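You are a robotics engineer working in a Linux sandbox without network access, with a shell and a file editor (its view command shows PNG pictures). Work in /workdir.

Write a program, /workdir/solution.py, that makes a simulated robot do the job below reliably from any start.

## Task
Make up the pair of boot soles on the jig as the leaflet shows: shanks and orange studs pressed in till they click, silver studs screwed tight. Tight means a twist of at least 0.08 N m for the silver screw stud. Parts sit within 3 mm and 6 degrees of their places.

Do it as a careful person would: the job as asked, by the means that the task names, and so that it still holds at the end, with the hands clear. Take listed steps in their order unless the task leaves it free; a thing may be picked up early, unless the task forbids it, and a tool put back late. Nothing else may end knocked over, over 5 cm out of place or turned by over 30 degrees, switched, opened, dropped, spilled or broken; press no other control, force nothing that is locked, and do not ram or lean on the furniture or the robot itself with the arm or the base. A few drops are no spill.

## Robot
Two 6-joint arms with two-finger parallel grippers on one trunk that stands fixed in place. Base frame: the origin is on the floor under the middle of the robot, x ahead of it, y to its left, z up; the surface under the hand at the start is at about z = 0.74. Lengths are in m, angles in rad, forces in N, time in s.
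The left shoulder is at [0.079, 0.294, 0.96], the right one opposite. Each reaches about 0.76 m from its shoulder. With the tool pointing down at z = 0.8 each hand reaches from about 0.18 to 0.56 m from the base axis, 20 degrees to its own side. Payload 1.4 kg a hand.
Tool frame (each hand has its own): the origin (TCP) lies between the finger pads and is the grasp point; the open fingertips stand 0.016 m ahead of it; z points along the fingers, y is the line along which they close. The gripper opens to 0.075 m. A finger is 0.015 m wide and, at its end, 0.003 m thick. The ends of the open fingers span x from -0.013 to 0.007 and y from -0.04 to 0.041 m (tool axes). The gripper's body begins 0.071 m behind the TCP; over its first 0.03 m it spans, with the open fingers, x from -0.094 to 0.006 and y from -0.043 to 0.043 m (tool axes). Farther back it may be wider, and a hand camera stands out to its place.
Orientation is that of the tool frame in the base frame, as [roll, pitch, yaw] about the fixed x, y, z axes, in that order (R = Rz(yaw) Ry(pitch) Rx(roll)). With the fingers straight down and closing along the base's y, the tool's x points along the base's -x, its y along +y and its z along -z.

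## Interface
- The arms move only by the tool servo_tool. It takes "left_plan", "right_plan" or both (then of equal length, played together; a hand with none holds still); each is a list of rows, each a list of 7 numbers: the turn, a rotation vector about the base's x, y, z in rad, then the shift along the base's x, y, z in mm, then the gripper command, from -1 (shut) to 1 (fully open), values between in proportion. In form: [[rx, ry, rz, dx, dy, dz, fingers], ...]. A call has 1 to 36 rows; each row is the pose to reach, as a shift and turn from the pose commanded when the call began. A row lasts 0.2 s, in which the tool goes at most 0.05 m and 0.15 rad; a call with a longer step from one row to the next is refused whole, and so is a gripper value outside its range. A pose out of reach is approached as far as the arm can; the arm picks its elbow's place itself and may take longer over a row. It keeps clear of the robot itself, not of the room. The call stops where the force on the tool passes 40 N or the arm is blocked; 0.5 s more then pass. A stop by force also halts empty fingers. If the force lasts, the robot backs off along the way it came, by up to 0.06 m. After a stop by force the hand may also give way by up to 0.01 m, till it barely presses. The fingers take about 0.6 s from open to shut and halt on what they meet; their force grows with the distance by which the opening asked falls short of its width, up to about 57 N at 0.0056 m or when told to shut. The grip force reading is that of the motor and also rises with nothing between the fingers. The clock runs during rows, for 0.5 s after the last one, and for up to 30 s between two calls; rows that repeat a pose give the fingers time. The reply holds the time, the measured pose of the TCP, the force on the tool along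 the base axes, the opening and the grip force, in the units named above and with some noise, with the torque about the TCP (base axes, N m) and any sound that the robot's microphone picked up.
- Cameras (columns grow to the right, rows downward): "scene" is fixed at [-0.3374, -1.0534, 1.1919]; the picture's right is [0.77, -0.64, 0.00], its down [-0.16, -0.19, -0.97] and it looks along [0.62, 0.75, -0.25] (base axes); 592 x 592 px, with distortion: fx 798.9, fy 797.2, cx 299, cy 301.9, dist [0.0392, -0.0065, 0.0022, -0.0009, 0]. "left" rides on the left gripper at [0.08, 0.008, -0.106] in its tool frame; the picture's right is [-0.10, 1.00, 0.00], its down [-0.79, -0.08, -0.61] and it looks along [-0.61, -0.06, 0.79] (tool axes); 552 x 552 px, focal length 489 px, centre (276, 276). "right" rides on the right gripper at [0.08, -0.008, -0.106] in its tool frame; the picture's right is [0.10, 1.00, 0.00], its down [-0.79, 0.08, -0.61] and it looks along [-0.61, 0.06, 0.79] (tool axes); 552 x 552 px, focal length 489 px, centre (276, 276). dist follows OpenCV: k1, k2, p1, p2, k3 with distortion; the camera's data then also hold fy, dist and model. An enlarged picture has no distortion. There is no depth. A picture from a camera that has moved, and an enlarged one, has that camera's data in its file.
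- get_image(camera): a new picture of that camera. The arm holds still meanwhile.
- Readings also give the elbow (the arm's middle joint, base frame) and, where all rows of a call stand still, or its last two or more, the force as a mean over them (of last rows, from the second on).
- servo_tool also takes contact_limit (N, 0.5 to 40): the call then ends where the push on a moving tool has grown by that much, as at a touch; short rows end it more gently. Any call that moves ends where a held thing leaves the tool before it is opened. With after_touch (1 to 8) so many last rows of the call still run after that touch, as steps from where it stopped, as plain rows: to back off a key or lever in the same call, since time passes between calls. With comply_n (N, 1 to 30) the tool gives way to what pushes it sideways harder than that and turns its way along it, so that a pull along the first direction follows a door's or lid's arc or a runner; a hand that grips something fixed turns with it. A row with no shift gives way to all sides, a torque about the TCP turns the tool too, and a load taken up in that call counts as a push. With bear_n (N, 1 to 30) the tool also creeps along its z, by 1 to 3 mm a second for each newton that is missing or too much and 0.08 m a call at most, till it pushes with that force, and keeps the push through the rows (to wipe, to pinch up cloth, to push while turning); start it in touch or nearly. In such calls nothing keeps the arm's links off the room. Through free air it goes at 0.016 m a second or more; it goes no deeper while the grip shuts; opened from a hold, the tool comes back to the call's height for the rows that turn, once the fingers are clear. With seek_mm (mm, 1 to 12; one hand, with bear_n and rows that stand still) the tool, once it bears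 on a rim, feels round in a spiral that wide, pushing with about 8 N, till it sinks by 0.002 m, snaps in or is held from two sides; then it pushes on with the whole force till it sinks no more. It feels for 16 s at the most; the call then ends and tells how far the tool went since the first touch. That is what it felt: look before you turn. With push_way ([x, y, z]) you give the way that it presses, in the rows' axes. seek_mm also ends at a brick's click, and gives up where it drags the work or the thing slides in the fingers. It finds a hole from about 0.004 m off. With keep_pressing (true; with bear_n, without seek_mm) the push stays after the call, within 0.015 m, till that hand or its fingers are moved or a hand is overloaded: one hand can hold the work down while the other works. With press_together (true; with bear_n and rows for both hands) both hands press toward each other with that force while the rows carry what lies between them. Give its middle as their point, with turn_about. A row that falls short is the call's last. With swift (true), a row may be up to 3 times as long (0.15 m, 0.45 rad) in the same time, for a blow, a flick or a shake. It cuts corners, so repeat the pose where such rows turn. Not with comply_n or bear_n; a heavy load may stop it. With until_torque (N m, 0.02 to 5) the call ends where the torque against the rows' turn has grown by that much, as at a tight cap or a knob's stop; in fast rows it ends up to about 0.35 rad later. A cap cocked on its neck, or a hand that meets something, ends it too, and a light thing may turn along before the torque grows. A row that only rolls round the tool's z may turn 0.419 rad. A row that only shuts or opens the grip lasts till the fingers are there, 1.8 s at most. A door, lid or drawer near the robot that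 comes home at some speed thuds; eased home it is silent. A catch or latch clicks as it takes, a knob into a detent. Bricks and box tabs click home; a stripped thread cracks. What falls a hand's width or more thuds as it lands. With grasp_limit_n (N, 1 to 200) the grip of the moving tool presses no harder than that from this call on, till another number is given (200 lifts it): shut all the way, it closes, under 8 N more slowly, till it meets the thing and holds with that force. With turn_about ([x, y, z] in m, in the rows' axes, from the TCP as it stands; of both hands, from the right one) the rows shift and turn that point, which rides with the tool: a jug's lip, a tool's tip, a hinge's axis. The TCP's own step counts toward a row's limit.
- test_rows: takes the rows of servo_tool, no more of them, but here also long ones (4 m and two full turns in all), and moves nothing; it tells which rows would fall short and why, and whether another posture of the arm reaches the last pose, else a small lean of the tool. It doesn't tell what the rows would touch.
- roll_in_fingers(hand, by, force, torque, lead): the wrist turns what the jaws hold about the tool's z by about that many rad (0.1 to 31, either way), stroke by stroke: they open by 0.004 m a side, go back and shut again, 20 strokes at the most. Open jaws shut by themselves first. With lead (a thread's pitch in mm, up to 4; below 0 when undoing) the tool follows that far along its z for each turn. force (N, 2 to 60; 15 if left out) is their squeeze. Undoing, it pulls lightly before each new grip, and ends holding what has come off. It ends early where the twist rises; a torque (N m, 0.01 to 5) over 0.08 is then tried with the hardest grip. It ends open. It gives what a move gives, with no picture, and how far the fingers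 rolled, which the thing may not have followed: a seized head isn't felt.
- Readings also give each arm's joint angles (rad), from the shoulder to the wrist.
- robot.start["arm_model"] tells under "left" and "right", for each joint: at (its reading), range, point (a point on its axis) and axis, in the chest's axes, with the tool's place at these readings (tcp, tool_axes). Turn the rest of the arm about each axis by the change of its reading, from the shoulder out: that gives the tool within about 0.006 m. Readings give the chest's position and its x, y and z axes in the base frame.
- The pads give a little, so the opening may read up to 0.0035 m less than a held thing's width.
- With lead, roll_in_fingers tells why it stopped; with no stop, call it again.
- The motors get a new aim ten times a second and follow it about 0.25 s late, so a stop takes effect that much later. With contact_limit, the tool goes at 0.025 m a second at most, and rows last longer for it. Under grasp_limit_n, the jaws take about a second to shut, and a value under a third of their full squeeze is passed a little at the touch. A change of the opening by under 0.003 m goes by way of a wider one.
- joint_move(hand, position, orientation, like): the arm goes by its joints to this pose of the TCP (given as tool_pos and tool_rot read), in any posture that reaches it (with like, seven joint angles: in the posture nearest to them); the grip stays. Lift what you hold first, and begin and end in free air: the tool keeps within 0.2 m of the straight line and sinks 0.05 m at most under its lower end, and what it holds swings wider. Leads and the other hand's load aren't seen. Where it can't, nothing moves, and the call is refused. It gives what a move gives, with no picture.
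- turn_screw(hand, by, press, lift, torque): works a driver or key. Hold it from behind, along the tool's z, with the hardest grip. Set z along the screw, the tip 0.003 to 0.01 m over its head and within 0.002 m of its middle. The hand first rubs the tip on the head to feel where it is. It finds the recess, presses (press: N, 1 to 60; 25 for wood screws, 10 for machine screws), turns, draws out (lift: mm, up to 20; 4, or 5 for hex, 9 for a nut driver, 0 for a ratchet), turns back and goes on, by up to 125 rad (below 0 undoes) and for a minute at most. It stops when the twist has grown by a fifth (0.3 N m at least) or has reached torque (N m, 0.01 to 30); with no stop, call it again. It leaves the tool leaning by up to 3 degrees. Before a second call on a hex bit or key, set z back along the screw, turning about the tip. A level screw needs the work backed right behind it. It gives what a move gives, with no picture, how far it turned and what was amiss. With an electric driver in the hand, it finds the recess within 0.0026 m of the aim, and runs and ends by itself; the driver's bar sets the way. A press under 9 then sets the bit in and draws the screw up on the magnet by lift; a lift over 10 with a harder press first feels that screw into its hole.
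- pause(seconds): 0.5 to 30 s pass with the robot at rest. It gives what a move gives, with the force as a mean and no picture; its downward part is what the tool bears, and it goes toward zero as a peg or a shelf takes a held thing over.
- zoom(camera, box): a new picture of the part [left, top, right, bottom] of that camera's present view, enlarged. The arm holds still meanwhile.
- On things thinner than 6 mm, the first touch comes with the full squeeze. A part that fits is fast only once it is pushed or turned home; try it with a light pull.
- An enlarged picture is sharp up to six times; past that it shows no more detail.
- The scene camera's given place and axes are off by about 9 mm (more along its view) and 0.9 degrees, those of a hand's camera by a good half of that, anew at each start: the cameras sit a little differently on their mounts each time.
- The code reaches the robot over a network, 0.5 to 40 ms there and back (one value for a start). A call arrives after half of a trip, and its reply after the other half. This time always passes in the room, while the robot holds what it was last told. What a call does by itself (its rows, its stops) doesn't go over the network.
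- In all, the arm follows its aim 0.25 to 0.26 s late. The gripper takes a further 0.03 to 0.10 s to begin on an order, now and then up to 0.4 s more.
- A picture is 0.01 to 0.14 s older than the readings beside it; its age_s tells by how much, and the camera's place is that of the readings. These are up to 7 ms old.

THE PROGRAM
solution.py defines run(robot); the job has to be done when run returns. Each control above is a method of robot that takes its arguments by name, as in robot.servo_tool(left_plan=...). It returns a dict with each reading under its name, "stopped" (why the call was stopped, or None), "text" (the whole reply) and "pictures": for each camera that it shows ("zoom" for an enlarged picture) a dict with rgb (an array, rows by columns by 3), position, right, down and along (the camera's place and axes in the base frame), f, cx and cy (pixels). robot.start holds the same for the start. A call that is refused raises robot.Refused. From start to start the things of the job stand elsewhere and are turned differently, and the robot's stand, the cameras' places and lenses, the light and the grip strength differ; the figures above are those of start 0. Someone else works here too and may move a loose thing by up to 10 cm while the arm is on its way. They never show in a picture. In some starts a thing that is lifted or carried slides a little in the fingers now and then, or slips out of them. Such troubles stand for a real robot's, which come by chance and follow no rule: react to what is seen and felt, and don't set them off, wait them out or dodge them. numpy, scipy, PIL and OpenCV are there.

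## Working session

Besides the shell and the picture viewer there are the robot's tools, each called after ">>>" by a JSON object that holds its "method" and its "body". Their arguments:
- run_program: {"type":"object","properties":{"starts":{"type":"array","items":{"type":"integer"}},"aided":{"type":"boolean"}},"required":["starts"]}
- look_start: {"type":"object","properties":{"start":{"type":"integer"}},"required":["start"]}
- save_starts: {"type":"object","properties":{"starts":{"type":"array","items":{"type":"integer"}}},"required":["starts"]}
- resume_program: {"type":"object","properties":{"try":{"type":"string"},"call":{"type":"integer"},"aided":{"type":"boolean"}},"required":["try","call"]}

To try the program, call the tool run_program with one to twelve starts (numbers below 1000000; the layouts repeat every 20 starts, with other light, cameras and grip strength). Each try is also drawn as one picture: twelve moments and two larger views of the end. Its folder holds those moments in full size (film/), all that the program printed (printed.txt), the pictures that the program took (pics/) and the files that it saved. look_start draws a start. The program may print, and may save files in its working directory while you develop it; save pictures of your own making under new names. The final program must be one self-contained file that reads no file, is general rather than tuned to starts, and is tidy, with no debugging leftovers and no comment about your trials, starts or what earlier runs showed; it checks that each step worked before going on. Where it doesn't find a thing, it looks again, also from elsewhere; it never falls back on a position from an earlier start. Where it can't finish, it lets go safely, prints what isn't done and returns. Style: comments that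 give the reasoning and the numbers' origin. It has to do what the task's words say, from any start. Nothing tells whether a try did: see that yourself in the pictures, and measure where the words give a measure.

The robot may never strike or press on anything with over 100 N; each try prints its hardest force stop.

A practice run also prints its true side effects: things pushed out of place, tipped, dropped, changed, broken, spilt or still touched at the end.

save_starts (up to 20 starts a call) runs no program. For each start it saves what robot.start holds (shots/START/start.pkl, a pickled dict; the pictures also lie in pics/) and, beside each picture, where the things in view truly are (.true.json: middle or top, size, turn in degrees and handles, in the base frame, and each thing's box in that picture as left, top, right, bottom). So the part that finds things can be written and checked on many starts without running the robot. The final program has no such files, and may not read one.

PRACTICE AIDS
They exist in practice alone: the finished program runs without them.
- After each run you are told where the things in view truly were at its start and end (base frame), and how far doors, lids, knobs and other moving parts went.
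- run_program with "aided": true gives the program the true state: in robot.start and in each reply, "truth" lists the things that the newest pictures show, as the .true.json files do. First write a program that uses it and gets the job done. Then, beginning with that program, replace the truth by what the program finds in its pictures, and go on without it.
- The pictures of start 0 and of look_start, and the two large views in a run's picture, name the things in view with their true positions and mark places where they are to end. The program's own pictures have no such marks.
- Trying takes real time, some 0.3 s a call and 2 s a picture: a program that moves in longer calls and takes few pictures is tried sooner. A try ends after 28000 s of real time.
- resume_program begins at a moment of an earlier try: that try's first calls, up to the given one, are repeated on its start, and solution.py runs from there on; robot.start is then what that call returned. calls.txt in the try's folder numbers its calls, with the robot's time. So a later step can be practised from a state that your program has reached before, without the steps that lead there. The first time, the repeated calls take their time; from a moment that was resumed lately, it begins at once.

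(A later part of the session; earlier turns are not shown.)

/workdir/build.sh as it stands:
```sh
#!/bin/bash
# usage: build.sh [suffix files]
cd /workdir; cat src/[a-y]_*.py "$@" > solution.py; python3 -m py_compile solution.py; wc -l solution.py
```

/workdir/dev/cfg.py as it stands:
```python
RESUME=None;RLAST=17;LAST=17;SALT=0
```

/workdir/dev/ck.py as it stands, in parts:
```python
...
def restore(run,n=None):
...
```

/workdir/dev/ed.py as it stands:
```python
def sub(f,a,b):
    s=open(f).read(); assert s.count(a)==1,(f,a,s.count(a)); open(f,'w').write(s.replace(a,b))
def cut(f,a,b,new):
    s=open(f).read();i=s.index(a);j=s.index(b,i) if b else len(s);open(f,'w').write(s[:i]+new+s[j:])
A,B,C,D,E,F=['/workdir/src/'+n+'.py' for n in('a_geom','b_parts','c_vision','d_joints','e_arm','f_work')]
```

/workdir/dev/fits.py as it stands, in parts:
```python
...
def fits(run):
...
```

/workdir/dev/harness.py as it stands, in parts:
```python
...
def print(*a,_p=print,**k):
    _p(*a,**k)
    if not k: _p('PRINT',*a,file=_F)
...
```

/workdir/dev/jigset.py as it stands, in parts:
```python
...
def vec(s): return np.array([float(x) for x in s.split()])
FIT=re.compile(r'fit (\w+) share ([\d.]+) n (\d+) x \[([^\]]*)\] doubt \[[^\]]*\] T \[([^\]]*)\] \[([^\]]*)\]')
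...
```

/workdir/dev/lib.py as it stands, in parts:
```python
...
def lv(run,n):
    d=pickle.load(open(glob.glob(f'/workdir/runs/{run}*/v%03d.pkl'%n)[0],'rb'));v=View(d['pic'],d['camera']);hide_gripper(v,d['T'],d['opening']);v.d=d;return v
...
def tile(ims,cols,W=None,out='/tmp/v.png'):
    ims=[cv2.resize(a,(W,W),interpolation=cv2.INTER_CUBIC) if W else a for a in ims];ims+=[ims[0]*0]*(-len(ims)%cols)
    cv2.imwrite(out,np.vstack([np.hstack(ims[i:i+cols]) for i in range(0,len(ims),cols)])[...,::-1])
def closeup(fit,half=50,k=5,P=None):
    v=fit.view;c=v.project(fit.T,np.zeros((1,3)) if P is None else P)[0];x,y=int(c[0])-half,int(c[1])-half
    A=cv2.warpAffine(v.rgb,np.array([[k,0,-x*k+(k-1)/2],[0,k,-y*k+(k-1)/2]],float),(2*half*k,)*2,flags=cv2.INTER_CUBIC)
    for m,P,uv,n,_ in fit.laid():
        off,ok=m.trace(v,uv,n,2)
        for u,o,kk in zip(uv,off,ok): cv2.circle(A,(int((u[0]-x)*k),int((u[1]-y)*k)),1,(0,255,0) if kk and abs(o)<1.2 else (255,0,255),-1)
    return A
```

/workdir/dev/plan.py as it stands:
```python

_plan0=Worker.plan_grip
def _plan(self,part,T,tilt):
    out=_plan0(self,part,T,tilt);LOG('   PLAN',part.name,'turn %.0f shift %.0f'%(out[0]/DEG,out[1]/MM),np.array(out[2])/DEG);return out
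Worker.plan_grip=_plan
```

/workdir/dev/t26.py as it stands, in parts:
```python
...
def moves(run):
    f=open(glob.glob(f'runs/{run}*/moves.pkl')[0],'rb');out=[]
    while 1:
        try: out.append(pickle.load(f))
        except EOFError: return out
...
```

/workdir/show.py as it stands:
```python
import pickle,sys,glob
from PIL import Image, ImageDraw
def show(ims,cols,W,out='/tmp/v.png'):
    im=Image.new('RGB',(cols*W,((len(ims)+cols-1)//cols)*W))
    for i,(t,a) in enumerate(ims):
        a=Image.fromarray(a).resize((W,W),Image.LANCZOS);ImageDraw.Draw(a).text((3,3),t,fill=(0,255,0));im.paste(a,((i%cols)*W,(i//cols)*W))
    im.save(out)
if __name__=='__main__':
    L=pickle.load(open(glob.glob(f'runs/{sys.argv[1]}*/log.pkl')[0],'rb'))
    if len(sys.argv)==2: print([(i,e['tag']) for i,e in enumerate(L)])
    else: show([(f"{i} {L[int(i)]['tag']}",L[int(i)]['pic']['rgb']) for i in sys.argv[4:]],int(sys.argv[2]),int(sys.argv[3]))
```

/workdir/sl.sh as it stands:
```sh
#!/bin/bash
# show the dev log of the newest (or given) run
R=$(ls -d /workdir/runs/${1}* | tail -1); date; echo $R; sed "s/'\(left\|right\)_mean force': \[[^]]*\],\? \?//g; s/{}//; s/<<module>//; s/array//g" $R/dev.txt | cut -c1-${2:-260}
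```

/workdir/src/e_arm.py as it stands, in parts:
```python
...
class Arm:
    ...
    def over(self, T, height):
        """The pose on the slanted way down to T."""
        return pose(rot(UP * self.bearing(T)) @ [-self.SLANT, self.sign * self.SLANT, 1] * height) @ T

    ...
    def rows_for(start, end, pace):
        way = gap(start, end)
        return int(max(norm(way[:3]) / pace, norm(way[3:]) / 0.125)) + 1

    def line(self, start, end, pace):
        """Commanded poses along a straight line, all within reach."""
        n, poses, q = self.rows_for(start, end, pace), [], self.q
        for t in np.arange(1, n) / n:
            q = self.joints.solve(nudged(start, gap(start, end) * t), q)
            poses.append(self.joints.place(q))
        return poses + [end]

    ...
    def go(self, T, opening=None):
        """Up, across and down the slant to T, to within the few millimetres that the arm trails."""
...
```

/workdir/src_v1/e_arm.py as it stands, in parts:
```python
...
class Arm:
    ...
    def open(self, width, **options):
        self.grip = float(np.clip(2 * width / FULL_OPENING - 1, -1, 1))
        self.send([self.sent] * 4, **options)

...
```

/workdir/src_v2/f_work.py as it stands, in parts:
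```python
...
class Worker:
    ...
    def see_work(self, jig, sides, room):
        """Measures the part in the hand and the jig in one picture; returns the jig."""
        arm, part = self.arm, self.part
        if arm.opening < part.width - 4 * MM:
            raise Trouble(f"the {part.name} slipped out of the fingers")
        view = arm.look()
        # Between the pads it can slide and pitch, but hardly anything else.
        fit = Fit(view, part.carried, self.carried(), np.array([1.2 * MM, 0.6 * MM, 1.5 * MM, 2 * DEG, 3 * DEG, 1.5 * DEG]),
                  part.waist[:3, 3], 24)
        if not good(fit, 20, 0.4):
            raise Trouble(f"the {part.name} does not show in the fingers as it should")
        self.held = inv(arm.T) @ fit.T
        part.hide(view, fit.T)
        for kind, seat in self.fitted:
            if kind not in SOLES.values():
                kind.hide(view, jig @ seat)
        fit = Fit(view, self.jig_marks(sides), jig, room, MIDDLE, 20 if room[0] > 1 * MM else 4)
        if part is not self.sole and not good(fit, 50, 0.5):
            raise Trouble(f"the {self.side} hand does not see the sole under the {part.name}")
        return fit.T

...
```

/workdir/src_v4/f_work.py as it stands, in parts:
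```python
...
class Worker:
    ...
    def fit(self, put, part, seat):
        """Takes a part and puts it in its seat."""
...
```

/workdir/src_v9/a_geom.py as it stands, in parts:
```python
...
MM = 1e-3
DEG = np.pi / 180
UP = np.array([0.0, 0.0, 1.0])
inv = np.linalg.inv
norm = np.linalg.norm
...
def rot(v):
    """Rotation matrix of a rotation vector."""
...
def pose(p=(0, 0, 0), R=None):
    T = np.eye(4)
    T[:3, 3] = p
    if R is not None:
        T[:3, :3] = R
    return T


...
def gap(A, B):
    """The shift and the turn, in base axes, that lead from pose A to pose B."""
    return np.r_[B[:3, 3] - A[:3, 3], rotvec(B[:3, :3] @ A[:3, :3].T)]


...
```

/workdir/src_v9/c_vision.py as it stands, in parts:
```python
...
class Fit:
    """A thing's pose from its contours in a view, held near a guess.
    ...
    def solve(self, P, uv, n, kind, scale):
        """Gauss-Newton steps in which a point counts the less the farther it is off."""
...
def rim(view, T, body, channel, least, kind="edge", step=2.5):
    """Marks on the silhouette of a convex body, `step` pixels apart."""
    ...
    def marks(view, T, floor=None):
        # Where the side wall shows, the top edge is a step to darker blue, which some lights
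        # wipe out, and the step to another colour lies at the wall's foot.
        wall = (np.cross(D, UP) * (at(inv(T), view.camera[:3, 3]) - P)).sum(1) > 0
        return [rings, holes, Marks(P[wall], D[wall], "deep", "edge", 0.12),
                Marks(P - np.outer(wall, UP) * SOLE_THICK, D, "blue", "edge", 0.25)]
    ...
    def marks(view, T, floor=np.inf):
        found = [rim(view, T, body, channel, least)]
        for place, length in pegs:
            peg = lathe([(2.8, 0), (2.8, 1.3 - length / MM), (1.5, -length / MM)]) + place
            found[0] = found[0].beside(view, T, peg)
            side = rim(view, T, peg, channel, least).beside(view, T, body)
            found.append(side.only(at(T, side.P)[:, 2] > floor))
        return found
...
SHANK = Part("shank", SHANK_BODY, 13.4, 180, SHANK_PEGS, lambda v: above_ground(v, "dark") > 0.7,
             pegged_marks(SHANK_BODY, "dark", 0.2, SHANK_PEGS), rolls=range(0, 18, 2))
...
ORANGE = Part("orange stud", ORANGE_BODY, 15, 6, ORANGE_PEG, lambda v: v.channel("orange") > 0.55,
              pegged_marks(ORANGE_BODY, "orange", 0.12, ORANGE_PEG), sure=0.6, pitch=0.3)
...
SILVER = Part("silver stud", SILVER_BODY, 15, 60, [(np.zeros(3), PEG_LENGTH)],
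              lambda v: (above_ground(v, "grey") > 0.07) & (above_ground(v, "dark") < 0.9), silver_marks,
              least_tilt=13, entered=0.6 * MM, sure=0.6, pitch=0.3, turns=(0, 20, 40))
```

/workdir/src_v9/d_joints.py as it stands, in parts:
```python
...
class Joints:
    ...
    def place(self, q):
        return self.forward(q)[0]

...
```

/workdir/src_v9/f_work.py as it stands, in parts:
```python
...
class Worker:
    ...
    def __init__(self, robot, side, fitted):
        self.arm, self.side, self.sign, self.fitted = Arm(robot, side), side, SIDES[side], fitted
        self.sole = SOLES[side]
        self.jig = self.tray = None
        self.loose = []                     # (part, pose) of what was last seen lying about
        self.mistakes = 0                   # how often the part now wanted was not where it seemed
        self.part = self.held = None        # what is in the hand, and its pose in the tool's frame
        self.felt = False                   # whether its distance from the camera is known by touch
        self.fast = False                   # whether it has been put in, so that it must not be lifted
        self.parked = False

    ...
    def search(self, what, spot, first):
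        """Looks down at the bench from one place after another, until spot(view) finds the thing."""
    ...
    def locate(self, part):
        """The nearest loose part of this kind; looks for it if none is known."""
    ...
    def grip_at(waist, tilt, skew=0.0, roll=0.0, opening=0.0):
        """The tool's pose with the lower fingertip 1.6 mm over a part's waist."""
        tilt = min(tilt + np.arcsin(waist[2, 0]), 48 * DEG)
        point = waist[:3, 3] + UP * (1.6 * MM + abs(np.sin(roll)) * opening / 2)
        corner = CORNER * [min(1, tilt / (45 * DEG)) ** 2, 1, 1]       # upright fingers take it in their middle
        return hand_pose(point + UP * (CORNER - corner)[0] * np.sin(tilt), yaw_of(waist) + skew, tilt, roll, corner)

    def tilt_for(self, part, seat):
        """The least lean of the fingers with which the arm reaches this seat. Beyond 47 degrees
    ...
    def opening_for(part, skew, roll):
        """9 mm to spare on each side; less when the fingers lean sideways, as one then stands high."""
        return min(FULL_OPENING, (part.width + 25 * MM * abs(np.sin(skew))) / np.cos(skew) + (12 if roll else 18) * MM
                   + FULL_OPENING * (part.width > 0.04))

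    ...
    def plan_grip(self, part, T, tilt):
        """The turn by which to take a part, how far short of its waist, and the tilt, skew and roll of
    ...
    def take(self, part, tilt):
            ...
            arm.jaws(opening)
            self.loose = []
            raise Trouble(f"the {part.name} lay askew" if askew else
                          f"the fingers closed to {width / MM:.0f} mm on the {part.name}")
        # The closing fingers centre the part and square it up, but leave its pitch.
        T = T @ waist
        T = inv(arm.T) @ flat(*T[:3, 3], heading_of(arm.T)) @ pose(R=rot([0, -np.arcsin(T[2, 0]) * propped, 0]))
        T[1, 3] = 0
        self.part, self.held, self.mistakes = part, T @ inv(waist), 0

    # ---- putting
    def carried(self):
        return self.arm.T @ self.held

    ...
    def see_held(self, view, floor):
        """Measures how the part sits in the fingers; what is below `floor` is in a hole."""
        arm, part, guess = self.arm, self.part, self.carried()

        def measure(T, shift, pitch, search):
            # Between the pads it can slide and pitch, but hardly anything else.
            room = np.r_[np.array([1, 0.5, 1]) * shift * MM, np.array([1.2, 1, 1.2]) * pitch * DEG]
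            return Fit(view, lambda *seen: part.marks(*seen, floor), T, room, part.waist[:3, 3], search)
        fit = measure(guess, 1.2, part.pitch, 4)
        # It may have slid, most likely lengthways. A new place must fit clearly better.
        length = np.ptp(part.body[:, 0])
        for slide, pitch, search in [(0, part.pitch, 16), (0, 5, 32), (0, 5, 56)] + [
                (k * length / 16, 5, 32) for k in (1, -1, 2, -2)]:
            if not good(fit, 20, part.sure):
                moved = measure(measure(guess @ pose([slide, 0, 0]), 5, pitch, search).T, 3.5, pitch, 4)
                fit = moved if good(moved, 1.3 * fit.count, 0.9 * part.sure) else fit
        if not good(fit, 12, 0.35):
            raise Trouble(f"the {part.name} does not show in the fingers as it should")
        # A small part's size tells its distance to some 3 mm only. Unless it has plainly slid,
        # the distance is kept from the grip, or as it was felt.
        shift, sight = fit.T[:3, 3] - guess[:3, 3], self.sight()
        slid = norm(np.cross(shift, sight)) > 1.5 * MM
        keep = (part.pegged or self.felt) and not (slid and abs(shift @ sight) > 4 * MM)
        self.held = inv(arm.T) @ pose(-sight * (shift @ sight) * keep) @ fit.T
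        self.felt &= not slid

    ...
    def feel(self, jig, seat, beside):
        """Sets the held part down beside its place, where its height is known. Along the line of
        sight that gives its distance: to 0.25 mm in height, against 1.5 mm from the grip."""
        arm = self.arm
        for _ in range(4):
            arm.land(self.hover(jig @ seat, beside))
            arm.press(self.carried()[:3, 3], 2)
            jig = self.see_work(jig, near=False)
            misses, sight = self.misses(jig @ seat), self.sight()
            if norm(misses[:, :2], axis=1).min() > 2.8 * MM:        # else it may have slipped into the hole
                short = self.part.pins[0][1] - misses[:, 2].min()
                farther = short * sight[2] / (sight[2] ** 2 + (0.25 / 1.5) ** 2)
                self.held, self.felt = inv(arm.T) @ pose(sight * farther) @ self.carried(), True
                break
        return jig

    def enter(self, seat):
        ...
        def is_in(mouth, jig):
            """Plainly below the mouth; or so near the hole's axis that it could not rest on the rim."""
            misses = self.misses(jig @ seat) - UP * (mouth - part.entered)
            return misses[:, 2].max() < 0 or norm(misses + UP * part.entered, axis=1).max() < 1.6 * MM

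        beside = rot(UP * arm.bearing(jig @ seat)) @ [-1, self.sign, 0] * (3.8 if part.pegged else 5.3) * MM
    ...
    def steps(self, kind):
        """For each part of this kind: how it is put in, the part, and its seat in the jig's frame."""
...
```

```bash
cd /workdir; cat > /tmp/s3.py <<'E'
exec(open('dev/jigset.py').read())
import re
L=open(glob.glob('runs/034_start74/dev.txt')[0]).read().split('\n')
ims=[]
for n,k in ((136,0),(137,0),(138,0),(138,-1),(139,0),(180,0),(180,-1),(181,0)):
    i=next(i for i,l in enumerate(L) if re.match(r'#\d+ pic %d '%n,l));fits=[]
    for l in L[i+1:]:
        if not l.startswith('   fit measure'): break
        q=FIT.search(l);fits.append((int(q[3]),pose(vec(q[5])*MM,rot(vec(q[6])*DEG))))
    if not fits: continue
    T=fits[0][1] if k==0 else max(fits,key=lambda f:f[0])[1]
    v=lv('034_start74',n);f=Fit(v,silver_marks,T,np.full(6,1e-5),search=0);print(n,f.share,f.count)
    ims.append(closeup(f,55,5,np.array([[0,0,.008]])))
tile(ims,4)
E
python3 /tmp/s3.py
```

```text
136 0.703125 45
137 0.6190476190476191 39
138 0.5873015873015873 37
138 0.7205882352941176 49
139 0.5588235294117647 38
180 0.5507246376811594 38
180 0.8064516129032258 50
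181 0.7936507936507936 50
```

View /tmp/v.png

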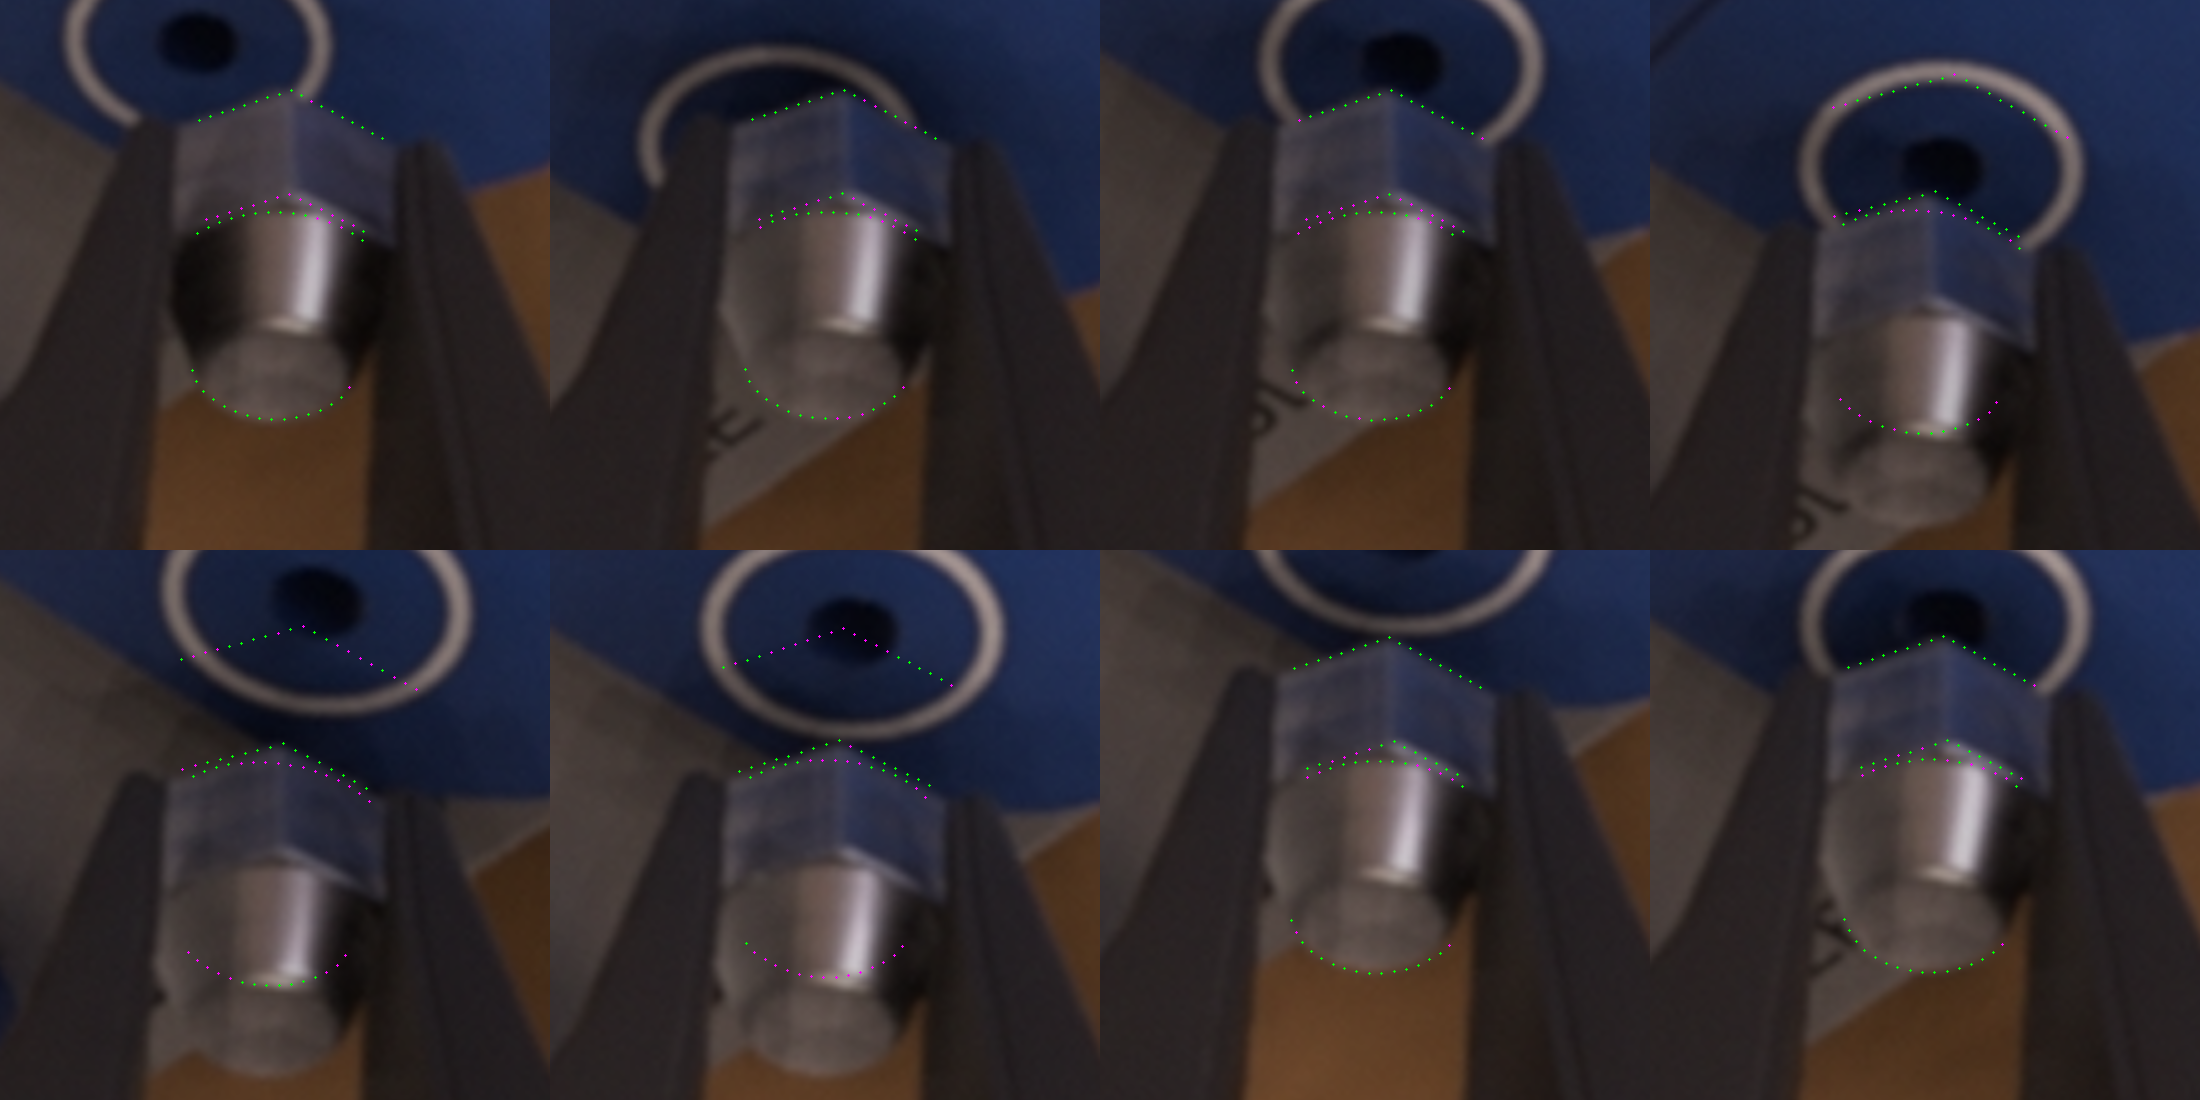

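```bash
cd /workdir; cat > /tmp/s4.py <<'E'
exec(open('dev/jigset.py').read())
rows=[]
for r in sorted(glob.glob('runs/03[024]_start*')):
    L=open(r+'/dev.txt').read().split('\n');step=None
    for i,l in enumerate(L):
        if l.startswith('====='): step=int(l.split()[1]);name=' '.join(l.split()[3:-1])
        if l.startswith('   MISS'):
            j=i+1
            while not L[j].startswith('#'): j+=1
            k=i-1
            while not L[k].startswith('#'): k-=1
            nxt=re.search(r'(left|right) (\S+)',L[j]);nxt=nxt[2] if nxt else ''
            miss=np.array(eval(re.search(r'\[\[.*\]\]',l)[0]))
            if any(w in nxt for w in('push_held','start_thread','lower','creep<enter','let_go')) and "'enter'" in L[k] or 'proud' in L[k]:
                rows.append((r[5:],step,name,'proud' if 'proud' in L[k] else nxt[:14],norm(miss[:,:2],axis=1).max(),abs(miss[:,1]).max(),miss[:,2].max()))
for key in sorted({(x[2],x[3]) for x in rows}):
    a=np.array([x[4:] for x in rows if (x[2],x[3])==key]);print(key,len(a),'lat',np.percentile(a[:,0],[50,95,100]),'across',np.percentile(a[:,1],[50,95,100]),'z',np.percentile(a[:,2],[0,50,100]))
for x in rows:
    if x[4]>2.6: print(x)
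E
python3 /tmp/s4.py; ./sl.sh 034_start81 250 | awk '/===== 4/{p=1} /===== 5/{p=0} p' | grep -v "fit \|TEXT" | head -30; cat runs/034_start81/printed.txt
```

```text
('clamp bar', 'creep<lower<on') 34 lat [0.62  1.388 1.749] across [0.45  1.135 1.2  ] z [ 3.1  8.3 11.2]
('left sole', 'creep<enter<on') 35 lat [0.985 1.445 1.487] across [0.4 0.7 0.8] z [14.6 17.9 21.4]
('left sole', 'creep<lower<on') 35 lat [0.9   1.131 1.204] across [0.6 0.8 0.9] z [3.8 6.  8.3]
('orange stud', 'press<push<pus') 164 lat [0.728 1.429 5.962] across [0.1 0.4 5.5] z [0.5 0.9 1.8]
('orange stud', 'proud') 4 lat [2.519 5.648 6.073] across [0.3   5.005 5.8  ] z [-0.1   0.75  1.7 ]
('right sole', 'creep<enter<on') 35 lat [1.265 1.698 1.86 ] across [0.5  1.03 1.1 ] z [13.5 16.9 19.3]
('right sole', 'creep<lower<on') 35 lat [0.728 1.135 1.334] across [0.2 0.6 0.8] z [3.4 6.2 9.5]
('shank', 'press<push<pus') 63 lat [0.361 0.847 1.421] across [0.2  0.49 0.9 ] z [0.9 1.4 4.1]
('silver stud', 'start_thread<o') 127 lat [0.412 0.696 7.111] across [0.4 0.6 7.1] z [0.5 6.1 6.7]
('030_start49', 10, 'orange stud', 'press<push<pus', np.float64(2.6476404589747453), np.float64(0.5), np.float64(0.7))
('030_start49', 10, 'orange stud', 'proud', np.float64(3.23882694814033), np.float64(0.5), np.float64(1.0))
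('034_start74', 14, 'silver stud', 'start_thread<o', np.float64(7.1112586790244094), np.float64(7.1), np.float64(0.5))
('034_start79', 10, 'orange stud', 'press<push<pus', np.float64(5.961543424315552), np.float64(5.5), np.float64(1.5))
('034_start79', 10, 'orange stud', 'proud', np.float64(6.072890580275591), np.float64(5.8), np.float64(1.7))
===== 4 right shank 14:02:20
   PLAN shank turn 180 shift 0 [25.0 0.0 4.0]
#107 t=200.2  right go<take<once  (3, ([0.6, -1.9, 17.3])) -> [510.9 5.7 795.3] F [0.1, -0.1, -0.1] M [-0.01, -0.03, 0.01] w 0.0301 0.0   1.0s
PRINT Trying again: the right arm refused a move: row 36 steps farther than a row can; nothing moved.
#109 t=201.6  right go<search<locate  (3, ([-0.8, -1.6, 14.8])) -> [511.2 4.7 815.1] F [-9.5, -4.1, 0.2] M [0.03, -0.05, 0.0] w 0.0254 0.1   1.1s
#110 t=206.8  right go<search<locate  (23, ([-79.3, -315.2, 83.0])) -> [431.9 -309.5 903.2] F [0.1, 0.0, 0.0] M [0.0, 0.04, -0.01] w 0.0744 0.2   3.4s
#111 pic 41 right ['search', 'locate'] 1.8s
   PLAN shank turn 180 shift 0 [25.0 0.0 4.0]
#112 t=212.5  right go<take<once  (23, ([141.0, 1.9, -105.4])) -> [572.1 -307.8 797.2] F [-2.7, -0.2, -0.2] M [0.07, 0.04, 0.02] w 0.0253 0.1   3.5s
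#113 pic 42 right ['see_loose', 'take'] 1.3s
#114 t=215.0  right land<take<once  (9, ([10.5, 7.8, -22.6])) -> [582.0 -300.3 775.9] F [-0.8, -0.9, 0.4] M [0.01, 0.01, 0.06] w 0.0253 0.0   1.9s
   LAND lead [0.9 0.2 -3.1] [-0.2 -0.2 0.0] off [-0.6 -0.3 1.3] [-0.1 -0.4 -0.4]
#115 pic 43 right ['see_loose', 'take'] 1.1s
#116 t=216.2  right press<take<once  (3, ([-3.9, 0.8, -7.9])) -> [580.4 -299.2 770.5] F [-7.8, -1.9, 1.0] M [0.05, -0.03, 0.05] w 0.0253 0.0   1.5s
   PRESS (2,)  moved [-1.6 1.1 -5.5] [0.1 0.5 0.1]
#117 pic 44 right ['see_loose', 'take'] 0.9s
#118 t=218.8  right land<settle<take  (10, ([4.1, -0.7, 5.2])) -> [583.8 -300.3 772.9] F [-2.6, -0.5, -0.4] M [-0.02, 0.01, 0.01] w 0.0253 0.2   2.5s
   LAND lead [0.0 0.3 -3.2] [-0.1 0.0 -0.1] off [1.4 -0.2 0.2] [-0.3 -0.4 0.2]
#119 t=221.4  right land<settle<take  (10, ([-0.8, 0.1, -0.1])) -> [584.0 -299.9 773.1] F [-2.0, 1.0, 0.4] M [-0.02, 0.0, 0.02] w 0.0253 0.1   2.5s
   LAND lead [-0.9 0.1 -3.4] [0.0 0.1 -0.1] off [1.6 0.2 0.4] [-0.1 -0.1 -0.1]
#120 t=224.0  right land<settle<take  (10, ([-1.0, -0.2, -0.2])) -> [580.2 -300.2 773.2] F [-2.5, -0.6, 0.6] M [-0.03, 0.01, 0.03] w 0.0253 0.1   1.6s
   LAND lead [0.4 0.2 -3.7] [0.1 0.0 -0.0] off [-2.2 -0.0 0.4] [-0.1 0.1 -0.1]
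#121 t=226.5  right land<settle<take  (10, ([1.3, 0.0, -0.3])) -> [583.1 -300.7 772.3] F [-2.7, -0.3, 0.4] M [0.03, 0.04, 0.02] w 0.0253 0.2   1.8s
   LAND lead [-0.1 0.5 -3.4] [0.2 0.0 0.1] off [0.7 -0.6 -0.4] [-0.1 0.0 -0.1]
#122 t=227.8  right jaws<take<once  (3, ([0.0, 0.0, 0.0])) -> [582.9 -300.6 772.1] F [1.1, 1.2, 2.1] M [0.02, -0.01, 0.01] w 0.0128 56.5   1.4s
#123 t=233.9  right go<enter<once  (27, ([-28.2, 247.9, 28.7])) -> [554.3 -53.7 799.8] F [-2.5, -0.8, 0.1] M [-0.01, 0.02, 0.03] w 0.0128 55.8   5.6s
#124 pic 45 right ['see_work', 'enter'] 1.4s
#125 t=236.4  right land<feel<enter  (9, ([0.1, 6.7, -11.4])) -> [554.3 -46.3 788.6] F [-2.1, -1.3, 0.1] M [0.04, 0.01, 0.05] w 0.0128 56.7   2.1s
   LAND lead [0.8 1.0 -2.3] [-0.2 -0.2 -0.1] off [0.2 0.6 0.3] [0.5 0.1 0.1]
#126 t=237.5  right press<feel<enter  (3, ([-6.3, -3.1, -10.0])) -> [553.5 -46.8 785.3] F [-0.6, -1.0, 2.9] M [0.02, 0.06, 0.01] w 0.0128 55.5   1.5s
Trying again: the clamp bar is no longer where it was seen.
Trying again: the clamp bar lay askew.
Trying again: the right arm refused a move: row 36 steps farther than a row can; nothing moved.
Both soles are made up.
```

```bash
cd /workdir; cat dev/ck.py; ls runs/034_start81/ck*; grep -n "^ *108\|^ *107\|^108\|^107" runs/034_start81/calls.txt | cut -c1-400; ./sl.sh 034_start81 250 | grep -B12 "===== 4" | grep -v "fit "
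```

```text
import pickle as _pk
_PARTS={p.name:p for p in [BAR,SHANK,ORANGE,SILVER,*SOLES.values()]}
def restore(run,n=None):
    class U(_pk.Unpickler):
        def persistent_load(s,i): return None if i=='rob' else _PARTS[i]
    out={};fs=sorted(glob.glob(f'/workdir/runs/{run}*/ck_{n or "*"}.pkl'),key=lambda f:int(f.split('ck_')[1][:-4]))
    for k,(w,a,j) in U(open(fs[0],'rb')).load().items():
        W=Worker.__new__(Worker);W.__dict__.update(w)
        W.arm=Arm.__new__(Arm);W.arm.__dict__.update(a);W.arm.joints=Joints.__new__(Joints);W.arm.joints.__dict__.update(j);out[k]=W
    return out
runs/034_start81/ck_106.pkl
runs/034_start81/ck_136.pkl
runs/034_start81/ck_166.pkl
runs/034_start81/ck_191.pkl
runs/034_start81/ck_210.pkl
runs/034_start81/ck_237.pkl
runs/034_start81/ck_263.pkl
runs/034_start81/ck_28.pkl
runs/034_start81/ck_285.pkl
runs/034_start81/ck_311.pkl
runs/034_start81/ck_334.pkl
runs/034_start81/ck_355.pkl
runs/034_start81/ck_430.pkl
runs/034_start81/ck_49.pkl
runs/034_start81/ck_498.pkl
runs/034_start81/ck_562.pkl
runs/034_start81/ck_70.pkl
107:107 200.2 s servo_tool
108:108 201.6 s servo_tool
#103 pic 39 right ['see_work', 'enter'] 1.0s
   MISS clamp bar [[0.1, 0.0, 3.1], [0.0, 0.1, 2.6]] lean [-0.3 0.4 0.0] held [2.7 -0.2 22.0] tilt 28.0
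#104 t=197.2  right creep<lower<once  (5, ([-0.3, 0.5, -6.2])) -> [511.9 7.2 780.6] F [1.3, 0.9, -0.9] M [0.04, -0.05, -0.01] w 0.0173 56.1   2.4s
   CREEP lower way [-0.0 0.6 -6.2] [0.2 -0.4 -0.1] off [0.2 0.1 3.9] [-0.0 0.1 -0.1]
#105 pic 40 right ['see_work', 'lower'] 1.0s
   MISS clamp bar [[0.1, 0.4, 1.3], [0.1, 0.3, 0.8]] lean [-0.3 0.3 -0.0] held [2.7 -0.2 22.0] tilt 28.1
#106 t=198.9  right jaws<let_go<lay  (3, ([0.0, 0.0, 0.0])) -> [511.7 7.3 780.5] F [1.8, 0.8, -0.2] M [-0.02, -0.03, 0.02] w 0.0301 0.2   1.7s
CHECKPOINT before 4 106
===== 4 right shank 14:02:20
```

```bash
cd /workdir; cat > /tmp/s5.py <<'E'
exec(open('dev/lib.py').read());exec(open('dev/ck.py').read())
W=restore('034_start81',106)['right'];arm=W.arm
mv=[];f=open('runs/034_start81/moves.pkl','rb')
while True:
    try: mv.append(pickle.load(f))
    except EOFError: break
m=next(x for x in mv if x['n']==107)
print(arm.joints.home,arm.joints.low,arm.joints.high,'q',arm.q,m['q'],m['c'])
seat=W.steps('shank')[0][2];part=SHANK
T=W.locate(part);turn,shift,grip=W.plan_grip(part,T,W.tilt_for(part,seat));op=W.opening_for(part,*grip[1:])
tool=W.grip_at(T@pose(R=rot(UP*turn))@part.waist,*grip,op)
calls=[]
def send(poses,**k):
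    calls.append(poses);arm.sent=poses[-1];arm.q=m['q'];arm.read=arm.joints.place(arm.q)
s0=arm.sent
arm.send=send
arm.go(arm.over(tool,22*MM),op)
P=[s0]+sum(calls,[]);print([len(c) for c in calls])
q=arm.q
for a,b in zip(P,P[1:]):
    g=gap(a,b);q=arm.joints.solve(b,q,False);print('%.1f %.3f'%(norm(g[:3])*1e3,norm(g[3:])),b[:3,3]*1e3,q,'tot %.3f'%norm(gap(calls[0][-1],b)[3:]))
E
python3 /tmp/s5.py
```

```text
[0.726 0.203 1.559 1.376 1.564 0.725] [-2.543 -1.496  0.6   -1.496  0.075 -2.019] [2.979 2.019 3.014 1.496 3.067 2.019] q [ 0.536  1.208  0.731  0.986  1.153 -1.003] [ 0.534  1.203  0.681  1.052  1.153 -1.006] [ 0.536  1.191  0.678  1.057  1.153 -1.003]
[3, 41]
5.8 0.002 [511.347   8.372 790.948] [ 0.537  1.198  0.71   1.016  1.149 -1.003] tot 0.005
5.8 0.002 [511.547   7.754 796.73 ] [ 0.536  1.194  0.695  1.036  1.151 -1.003] tot 0.002
5.8 0.002 [511.748   7.137 802.512] [ 0.536  1.191  0.678  1.057  1.153 -1.003] tot 0.000
20.6 0.000 [511.772   6.971 823.139] [ 0.535  1.186  0.605  1.135  1.153 -1.003] tot 0.000
11.6 0.099 [513.686  -4.42  823.139] [ 0.52   1.182  0.61   1.139  1.179 -0.925] tot 0.099
11.3 0.099 [515.362 -15.545 823.139] [ 0.505  1.178  0.616  1.144  1.206 -0.846] tot 0.198
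10.9 0.099 [516.834 -26.395 823.139] [ 0.49   1.173  0.623  1.147  1.232 -0.768] tot 0.297
10.7 0.099 [518.14  -36.967 823.139] [ 0.475  1.169  0.63   1.15   1.259 -0.689] tot 0.396
10.4 0.099 [519.315 -47.262 823.139] [ 0.46   1.164  0.637  1.153  1.285 -0.611] tot 0.494
10.1 0.099 [520.394 -57.285 823.139] [ 0.445  1.16   0.646  1.155  1.312 -0.532] tot 0.593
9.8 0.099 [521.41  -67.046 823.139] [ 0.43   1.156  0.654  1.157  1.338 -0.454] tot 0.692
9.6 0.099 [522.394 -76.559 823.139] [ 0.415  1.151  0.662  1.159  1.365 -0.375] tot 0.790
9.3 0.099 [523.377 -85.844 823.139] [ 0.4    1.147  0.671  1.16   1.392 -0.296] tot 0.888
9.1 0.099 [524.385 -94.921 823.139] [ 0.385  1.142  0.68   1.162  1.418 -0.218] tot 0.986
9.0 0.098 [ 525.442 -103.816  823.139] [ 0.37   1.138  0.688  1.163  1.445 -0.139] tot 1.084
8.8 0.098 [ 526.57  -112.557  823.139] [ 0.354  1.133  0.697  1.165  1.471 -0.061] tot 1.182
8.7 0.098 [ 527.786 -121.175  823.139] [0.339 1.129 0.705 1.166 1.498 0.018] tot 1.280
8.6 0.098 [ 529.103 -129.701  823.139] [0.324 1.124 0.714 1.168 1.524 0.096] tot 1.377
8.6 0.098 [ 530.533 -138.169  823.139] [0.309 1.12  0.722 1.17  1.551 0.175] tot 1.474
8.6 0.098 [ 532.083 -146.614  823.139] [0.294 1.116 0.731 1.172 1.577 0.253] tot 1.571
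8.6 0.098 [ 533.754 -155.07   823.139] [0.279 1.111 0.739 1.174 1.604 0.332] tot 1.667
8.7 0.098 [ 535.546 -163.574  823.139] [0.264 1.107 0.747 1.176 1.63  0.41 ] tot 1.763
8.8 0.097 [ 537.454 -172.159  823.139] [0.249 1.102 0.755 1.178 1.657 0.489] tot 1.859
8.9 0.097 [ 539.471 -180.858  823.139] [0.234 1.098 0.763 1.18  1.683 0.568] tot 1.955
9.1 0.097 [ 541.583 -189.703  823.139] [0.219 1.093 0.771 1.183 1.71  0.646] tot 2.049
9.3 0.097 [ 543.775 -198.723  823.139] [0.204 1.089 0.779 1.185 1.736 0.725] tot 2.144
9.5 0.097 [ 546.03  -207.946  823.139] [0.189 1.084 0.786 1.187 1.763 0.803] tot 2.238
9.7 0.097 [ 548.326 -217.396  823.139] [0.173 1.08  0.794 1.19  1.789 0.882] tot 2.331
10.0 0.096 [ 550.639 -227.094  823.139] [0.158 1.075 0.803 1.192 1.816 0.96 ] tot 2.424
10.2 0.096 [ 552.943 -237.057  823.139] [0.143 1.071 0.811 1.194 1.842 1.039] tot 2.516
10.5 0.096 [ 555.211 -247.3    823.139] [0.128 1.066 0.819 1.195 1.869 1.117] tot 2.608
10.8 0.096 [ 557.414 -257.832  823.139] [0.113 1.062 0.828 1.197 1.895 1.196] tot 2.699
11.0 0.095 [ 559.521 -268.659  823.139] [0.098 1.058 0.837 1.197 1.922 1.275] tot 2.789
11.3 0.095 [ 561.501 -279.783  823.139] [0.083 1.054 0.847 1.198 1.948 1.353] tot 2.878
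11.6 0.095 [ 563.324 -291.2    823.139] [0.068 1.05  0.857 1.198 1.975 1.432] tot 2.967
11.8 0.095 [ 564.957 -302.905  823.139] [0.053 1.046 0.867 1.197 2.001 1.51 ] tot 3.055
12.1 0.094 [ 566.37  -314.886  823.39 ] [0.038 1.042 0.877 1.197 2.028 1.589] tot 3.141
3.5 0.000 [ 566.367 -314.871  819.873] [0.038 1.044 0.886 1.185 2.028 1.589] tot 3.141
175.4 1.856 [ 518.9   -309.502  651.146] [0.358 1.932 0.6   1.496 3.025 4.264] tot 2.384
6.5 0.019 [ 515.393 -310.26   645.736] [0.359 1.948 0.6   1.496 3.035 4.264] tot 2.400
6.5 0.019 [ 511.791 -310.822  640.327] [0.36  1.964 0.6   1.496 3.044 4.264] tot 2.417
166.6 1.832 [ 573.862 -307.398  794.847] [0.052 1.119 0.841 1.162 2.029 1.604] tot 3.141
0.0 0.000 [ 573.862 -307.398  794.847] [0.052 1.119 0.841 1.162 2.029 1.604] tot 3.141
0.0 0.000 [ 573.862 -307.398  794.847] [0.052 1.119 0.841 1.162 2.029 1.604] tot 3.141
```

```bash
cd /workdir; cat > /tmp/e.py <<'E'
exec(open('dev/ed.py').read())
sub(E,"n, poses, q = self.rows_for(start, end, pace), [], self.q\n","n, poses, q = self.rows_for(start, end, pace), [], self.joints.home\n")
sub(F,'''        self.felt = False                   # whether its distance from the camera is known by touch
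''','''        self.taken = None                   # that pose as it was when the fingers closed
        self.felt = False                   # whether its distance from the camera is known by touch
''')
sub(F,'''        self.part, self.held, self.mistakes = part, T @ inv(waist), 0
''','''        self.part, self.mistakes = part, 0
        self.held = self.taken = T @ inv(waist)
''')
sub(F,'''        arm, part, guess = self.arm, self.part, self.carried()

        def measure''','''        arm, part = self.arm, self.part

        def measure''')
sub(F,'''        fit = measure(guess, 1.2, part.pitch, 4)
        # It may have slid, most likely lengthways. A new place must fit clearly better.
        length = np.ptp(part.body[:, 0])
''','''        fit = measure(self.carried(), 1.2, part.pitch, 4)
        if norm(gap(self.held, self.taken)[:3]) > 5 * MM:       # an earlier picture or touch may have misled
            unmoved = measure(arm.T @ self.taken, 1.2, part.pitch, 4)
            if unmoved.count > fit.count:
                self.held, self.felt, fit = self.taken, False, unmoved
        # It may have slid, most likely lengthways. A new place must fit clearly better.
        guess, length = self.carried(), np.ptp(part.body[:, 0])
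''')
sub(F,'''            if norm(misses[:, :2], axis=1).min() > 2.8 * MM:        # else it may have slipped into the hole
                short = self.part.pins[0][1] - misses[:, 2].min()
                farther''','''            short = self.part.pins[0][1] - misses[:, 2].min()
            # Near the hole's axis, or standing too low, it may have slipped in.
            if norm(misses[:, :2], axis=1).min() > 2.8 * MM and short < 2.5 * MM:
                farther''')
sub(F,'''            """Plainly below the mouth; or so near the hole's axis that it could not rest on the rim."""
            misses = self.misses(jig @ seat) - UP * (mouth - part.entered)
            return misses[:, 2].max() < 0 or norm(misses + UP * part.entered, axis=1).max() < 1.6 * MM
''','''            """At the hole and plainly below its mouth; or so near its axis that it could not rest on the rim."""
            misses = self.misses(jig @ seat) - UP * mouth
            return (misses[:, 2].max() < -part.entered and norm(misses[:, :2], axis=1).min() < 4.5 * MM
                    or norm(misses, axis=1).max() < 1.6 * MM)
''')
E
python3 /tmp/e.py; python3 /tmp/s5.py | tail -8; sed -n '/def is_in/,/^$/p' src/f_work.py; sed -n '/def is_in/,/^$/p' src_v9/f_work.py
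cat > /tmp/s6.py <<'E'
exec(open('dev/jigset.py').read())
def fits(run,n):
    L=open(glob.glob(f'runs/{run}/dev.txt')[0]).read().split('\n')
    i=next(i for i,l in enumerate(L) if re.match(r'#\d+ pic %d '%n,l));out=[]
    for l in L[i+1:]:
        if not l.startswith('   fit measure'): break
        q=FIT.search(l);out.append((int(q[3]),pose(vec(q[5])*MM,rot(vec(q[6])*DEG)),vec(q[4])))
    return out
for run,part,n0,ns in(('034_start74',SILVER,136,range(139,150)),('034_start79',ORANGE,95,range(97,107))):
    c,T,x=fits(run,n0)[0];T=T@pose(-x[:3]*MM);taken=inv(lv(run,n0).d['T'])@T
    for n in ns:
        f=fits(run,n)
        if not f: continue
        v=lv(run,n);room=np.r_[np.array([1,.5,1])*1.2*MM,np.array([1.2,1,1.2])*part.pitch*DEG]
        u=Fit(v,lambda *s:part.marks(*s,0.7605),v.d['T']@taken,room,part.waist[:3,3],4)
        print(run,n,'false',f[0][0],'unmoved',u.count,round(u.share,2))
E
python3 /tmp/s6.py
```

```text
12.1 0.094 [ 566.37  -314.886  823.39 ] [0.038 1.042 0.877 1.197 2.028 1.589] tot 3.141
3.5 0.000 [ 566.367 -314.871  819.873] [0.038 1.044 0.886 1.185 2.028 1.589] tot 3.141
6.8 0.000 [ 568.24  -313.003  813.616] [0.041 1.062 0.877 1.178 2.028 1.593] tot 3.141
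6.8 0.000 [ 570.114 -311.135  807.36 ] [0.045 1.08  0.866 1.172 2.028 1.597] tot 3.141
6.8 0.000 [ 571.988 -309.267  801.104] [0.049 1.099 0.855 1.167 2.028 1.601] tot 3.141
6.8 0.000 [ 573.862 -307.398  794.847] [0.052 1.119 0.841 1.162 2.029 1.604] tot 3.141
0.0 0.000 [ 573.862 -307.398  794.847] [0.052 1.119 0.841 1.162 2.029 1.604] tot 3.141
0.0 0.000 [ 573.862 -307.398  794.847] [0.052 1.119 0.841 1.162 2.029 1.604] tot 3.141
        def is_in(mouth, jig):
            """At the hole and plainly below its mouth; or so near its axis that it could not rest on the rim."""
            misses = self.misses(jig @ seat) - UP * mouth
            return (misses[:, 2].max() < -part.entered and norm(misses[:, :2], axis=1).min() < 4.5 * MM
                    or norm(misses, axis=1).max() < 1.6 * MM)

        def is_in(mouth, jig):
            """Plainly below the mouth; or so near the hole's axis that it could not rest on the rim."""
            misses = self.misses(jig @ seat) - UP * (mouth - part.entered)
            return misses[:, 2].max() < 0 or norm(misses + UP * part.entered, axis=1).max() < 1.6 * MM

034_start74 139 false 37 unmoved 47 0.73
034_start74 140 false 37 unmoved 49 0.78
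034_start74 142 false 38 unmoved 46 0.73
034_start74 143 false 33 unmoved 41 0.65
034_start74 145 false 41 unmoved 47 0.75
034_start74 146 false 36 unmoved 45 0.71
034_start74 147 false 34 unmoved 48 0.75
034_start74 149 false 44 unmoved 42 0.67
034_start79 97 false 25 unmoved 38 0.79
034_start79 98 false 32 unmoved 40 0.75
034_start79 99 false 32 unmoved 36 0.69
034_start79 100 false 33 unmoved 38 0.72
034_start79 102 false 33 unmoved 33 0.7
034_start79 103 false 33 unmoved 36 0.69
034_start79 104 false 33 unmoved 39 0.74
034_start79 106 false 32 unmoved 35 0.7
```

```bash
cd /workdir; cat > /tmp/e.py <<'E'
exec(open('dev/ed.py').read())
sub(F,'''            misses = self.misses(jig @ seat) - UP * mouth
            return (misses[:, 2].max() < -part.entered and norm(misses[:, :2], axis=1).min() < 4.5 * MM
                    or norm(misses, axis=1).max() < 1.6 * MM)
''','''            misses = self.misses(jig @ seat) - UP * (mouth - part.entered)
            return (misses[:, 2].max() < 0 and norm(misses[:, :2], axis=1).min() < 4.5 * MM
                    or norm(misses + UP * part.entered, axis=1).max() < 1.6 * MM)
''')
E
python3 /tmp/e.py; ./build.sh dev/harness.py dev/cfg.py dev/real.py dev/plan.py; cat dev/stat.py | head -40
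```

```text
1627 solution.py
import re,sys,glob
for run in sys.argv[1:]:
  for d in sorted(glob.glob(f'/workdir/runs/{run}*')):
    print(d);cur=None;out=[];t=0
    for l in open(d+'/dev.txt'):
        m=re.match(r'#\d+ t=([\d.]+)',l)
        if m: t=float(m[1])
        if l.startswith('====='): cur=dict(name=l[6:].strip(),miss=[],t0=t,notes=[],tilt='',held='',strokes=0);out.append(cur)
        if cur is None:
            if l.startswith('PRINT'): print('  ',l.strip())
            continue
        cur['t1']=t
        if l.startswith('   MISS'):
            m=re.search(r'(\[\[.*\]\]).*held (\[.*\]) tilt ([\d.]+)',l);p=eval(m[1]);s='('+' '.join('%.1f,%.1f,%.1f'%tuple(x) for x in p[:1] if len(p)==1 or 'shank' in l) + ' | '.join('%.1f,%.1f,%.1f'%tuple(x) for x in p if len(p)>1 and 'shank' not in l)+')'
            if not cur['miss'] or cur['miss'][-1]!=s: cur['miss'].append(s)
            cur['tilt']=m[3];cur['held']=m[2]
        if l.startswith('PRINT'): cur['notes'].append(l[6:].strip()[:150])
        if 'until_torque' in l: cur['strokes']+=1
        if 'heard' in l and l.startswith('#') and 'snap' not in l: cur['notes'].append(l[l.index('heard'):].strip()[:40])
    for c in out: print(' ',c['name'],'%ds'%(c['t1']-c['t0']),'tilt',c['tilt'],'held',c['held'],'strokes %d'%c['strokes'] if c['strokes'] else '',' '.join(c['miss'][:14]),len(c['miss']),*c['notes'])
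```

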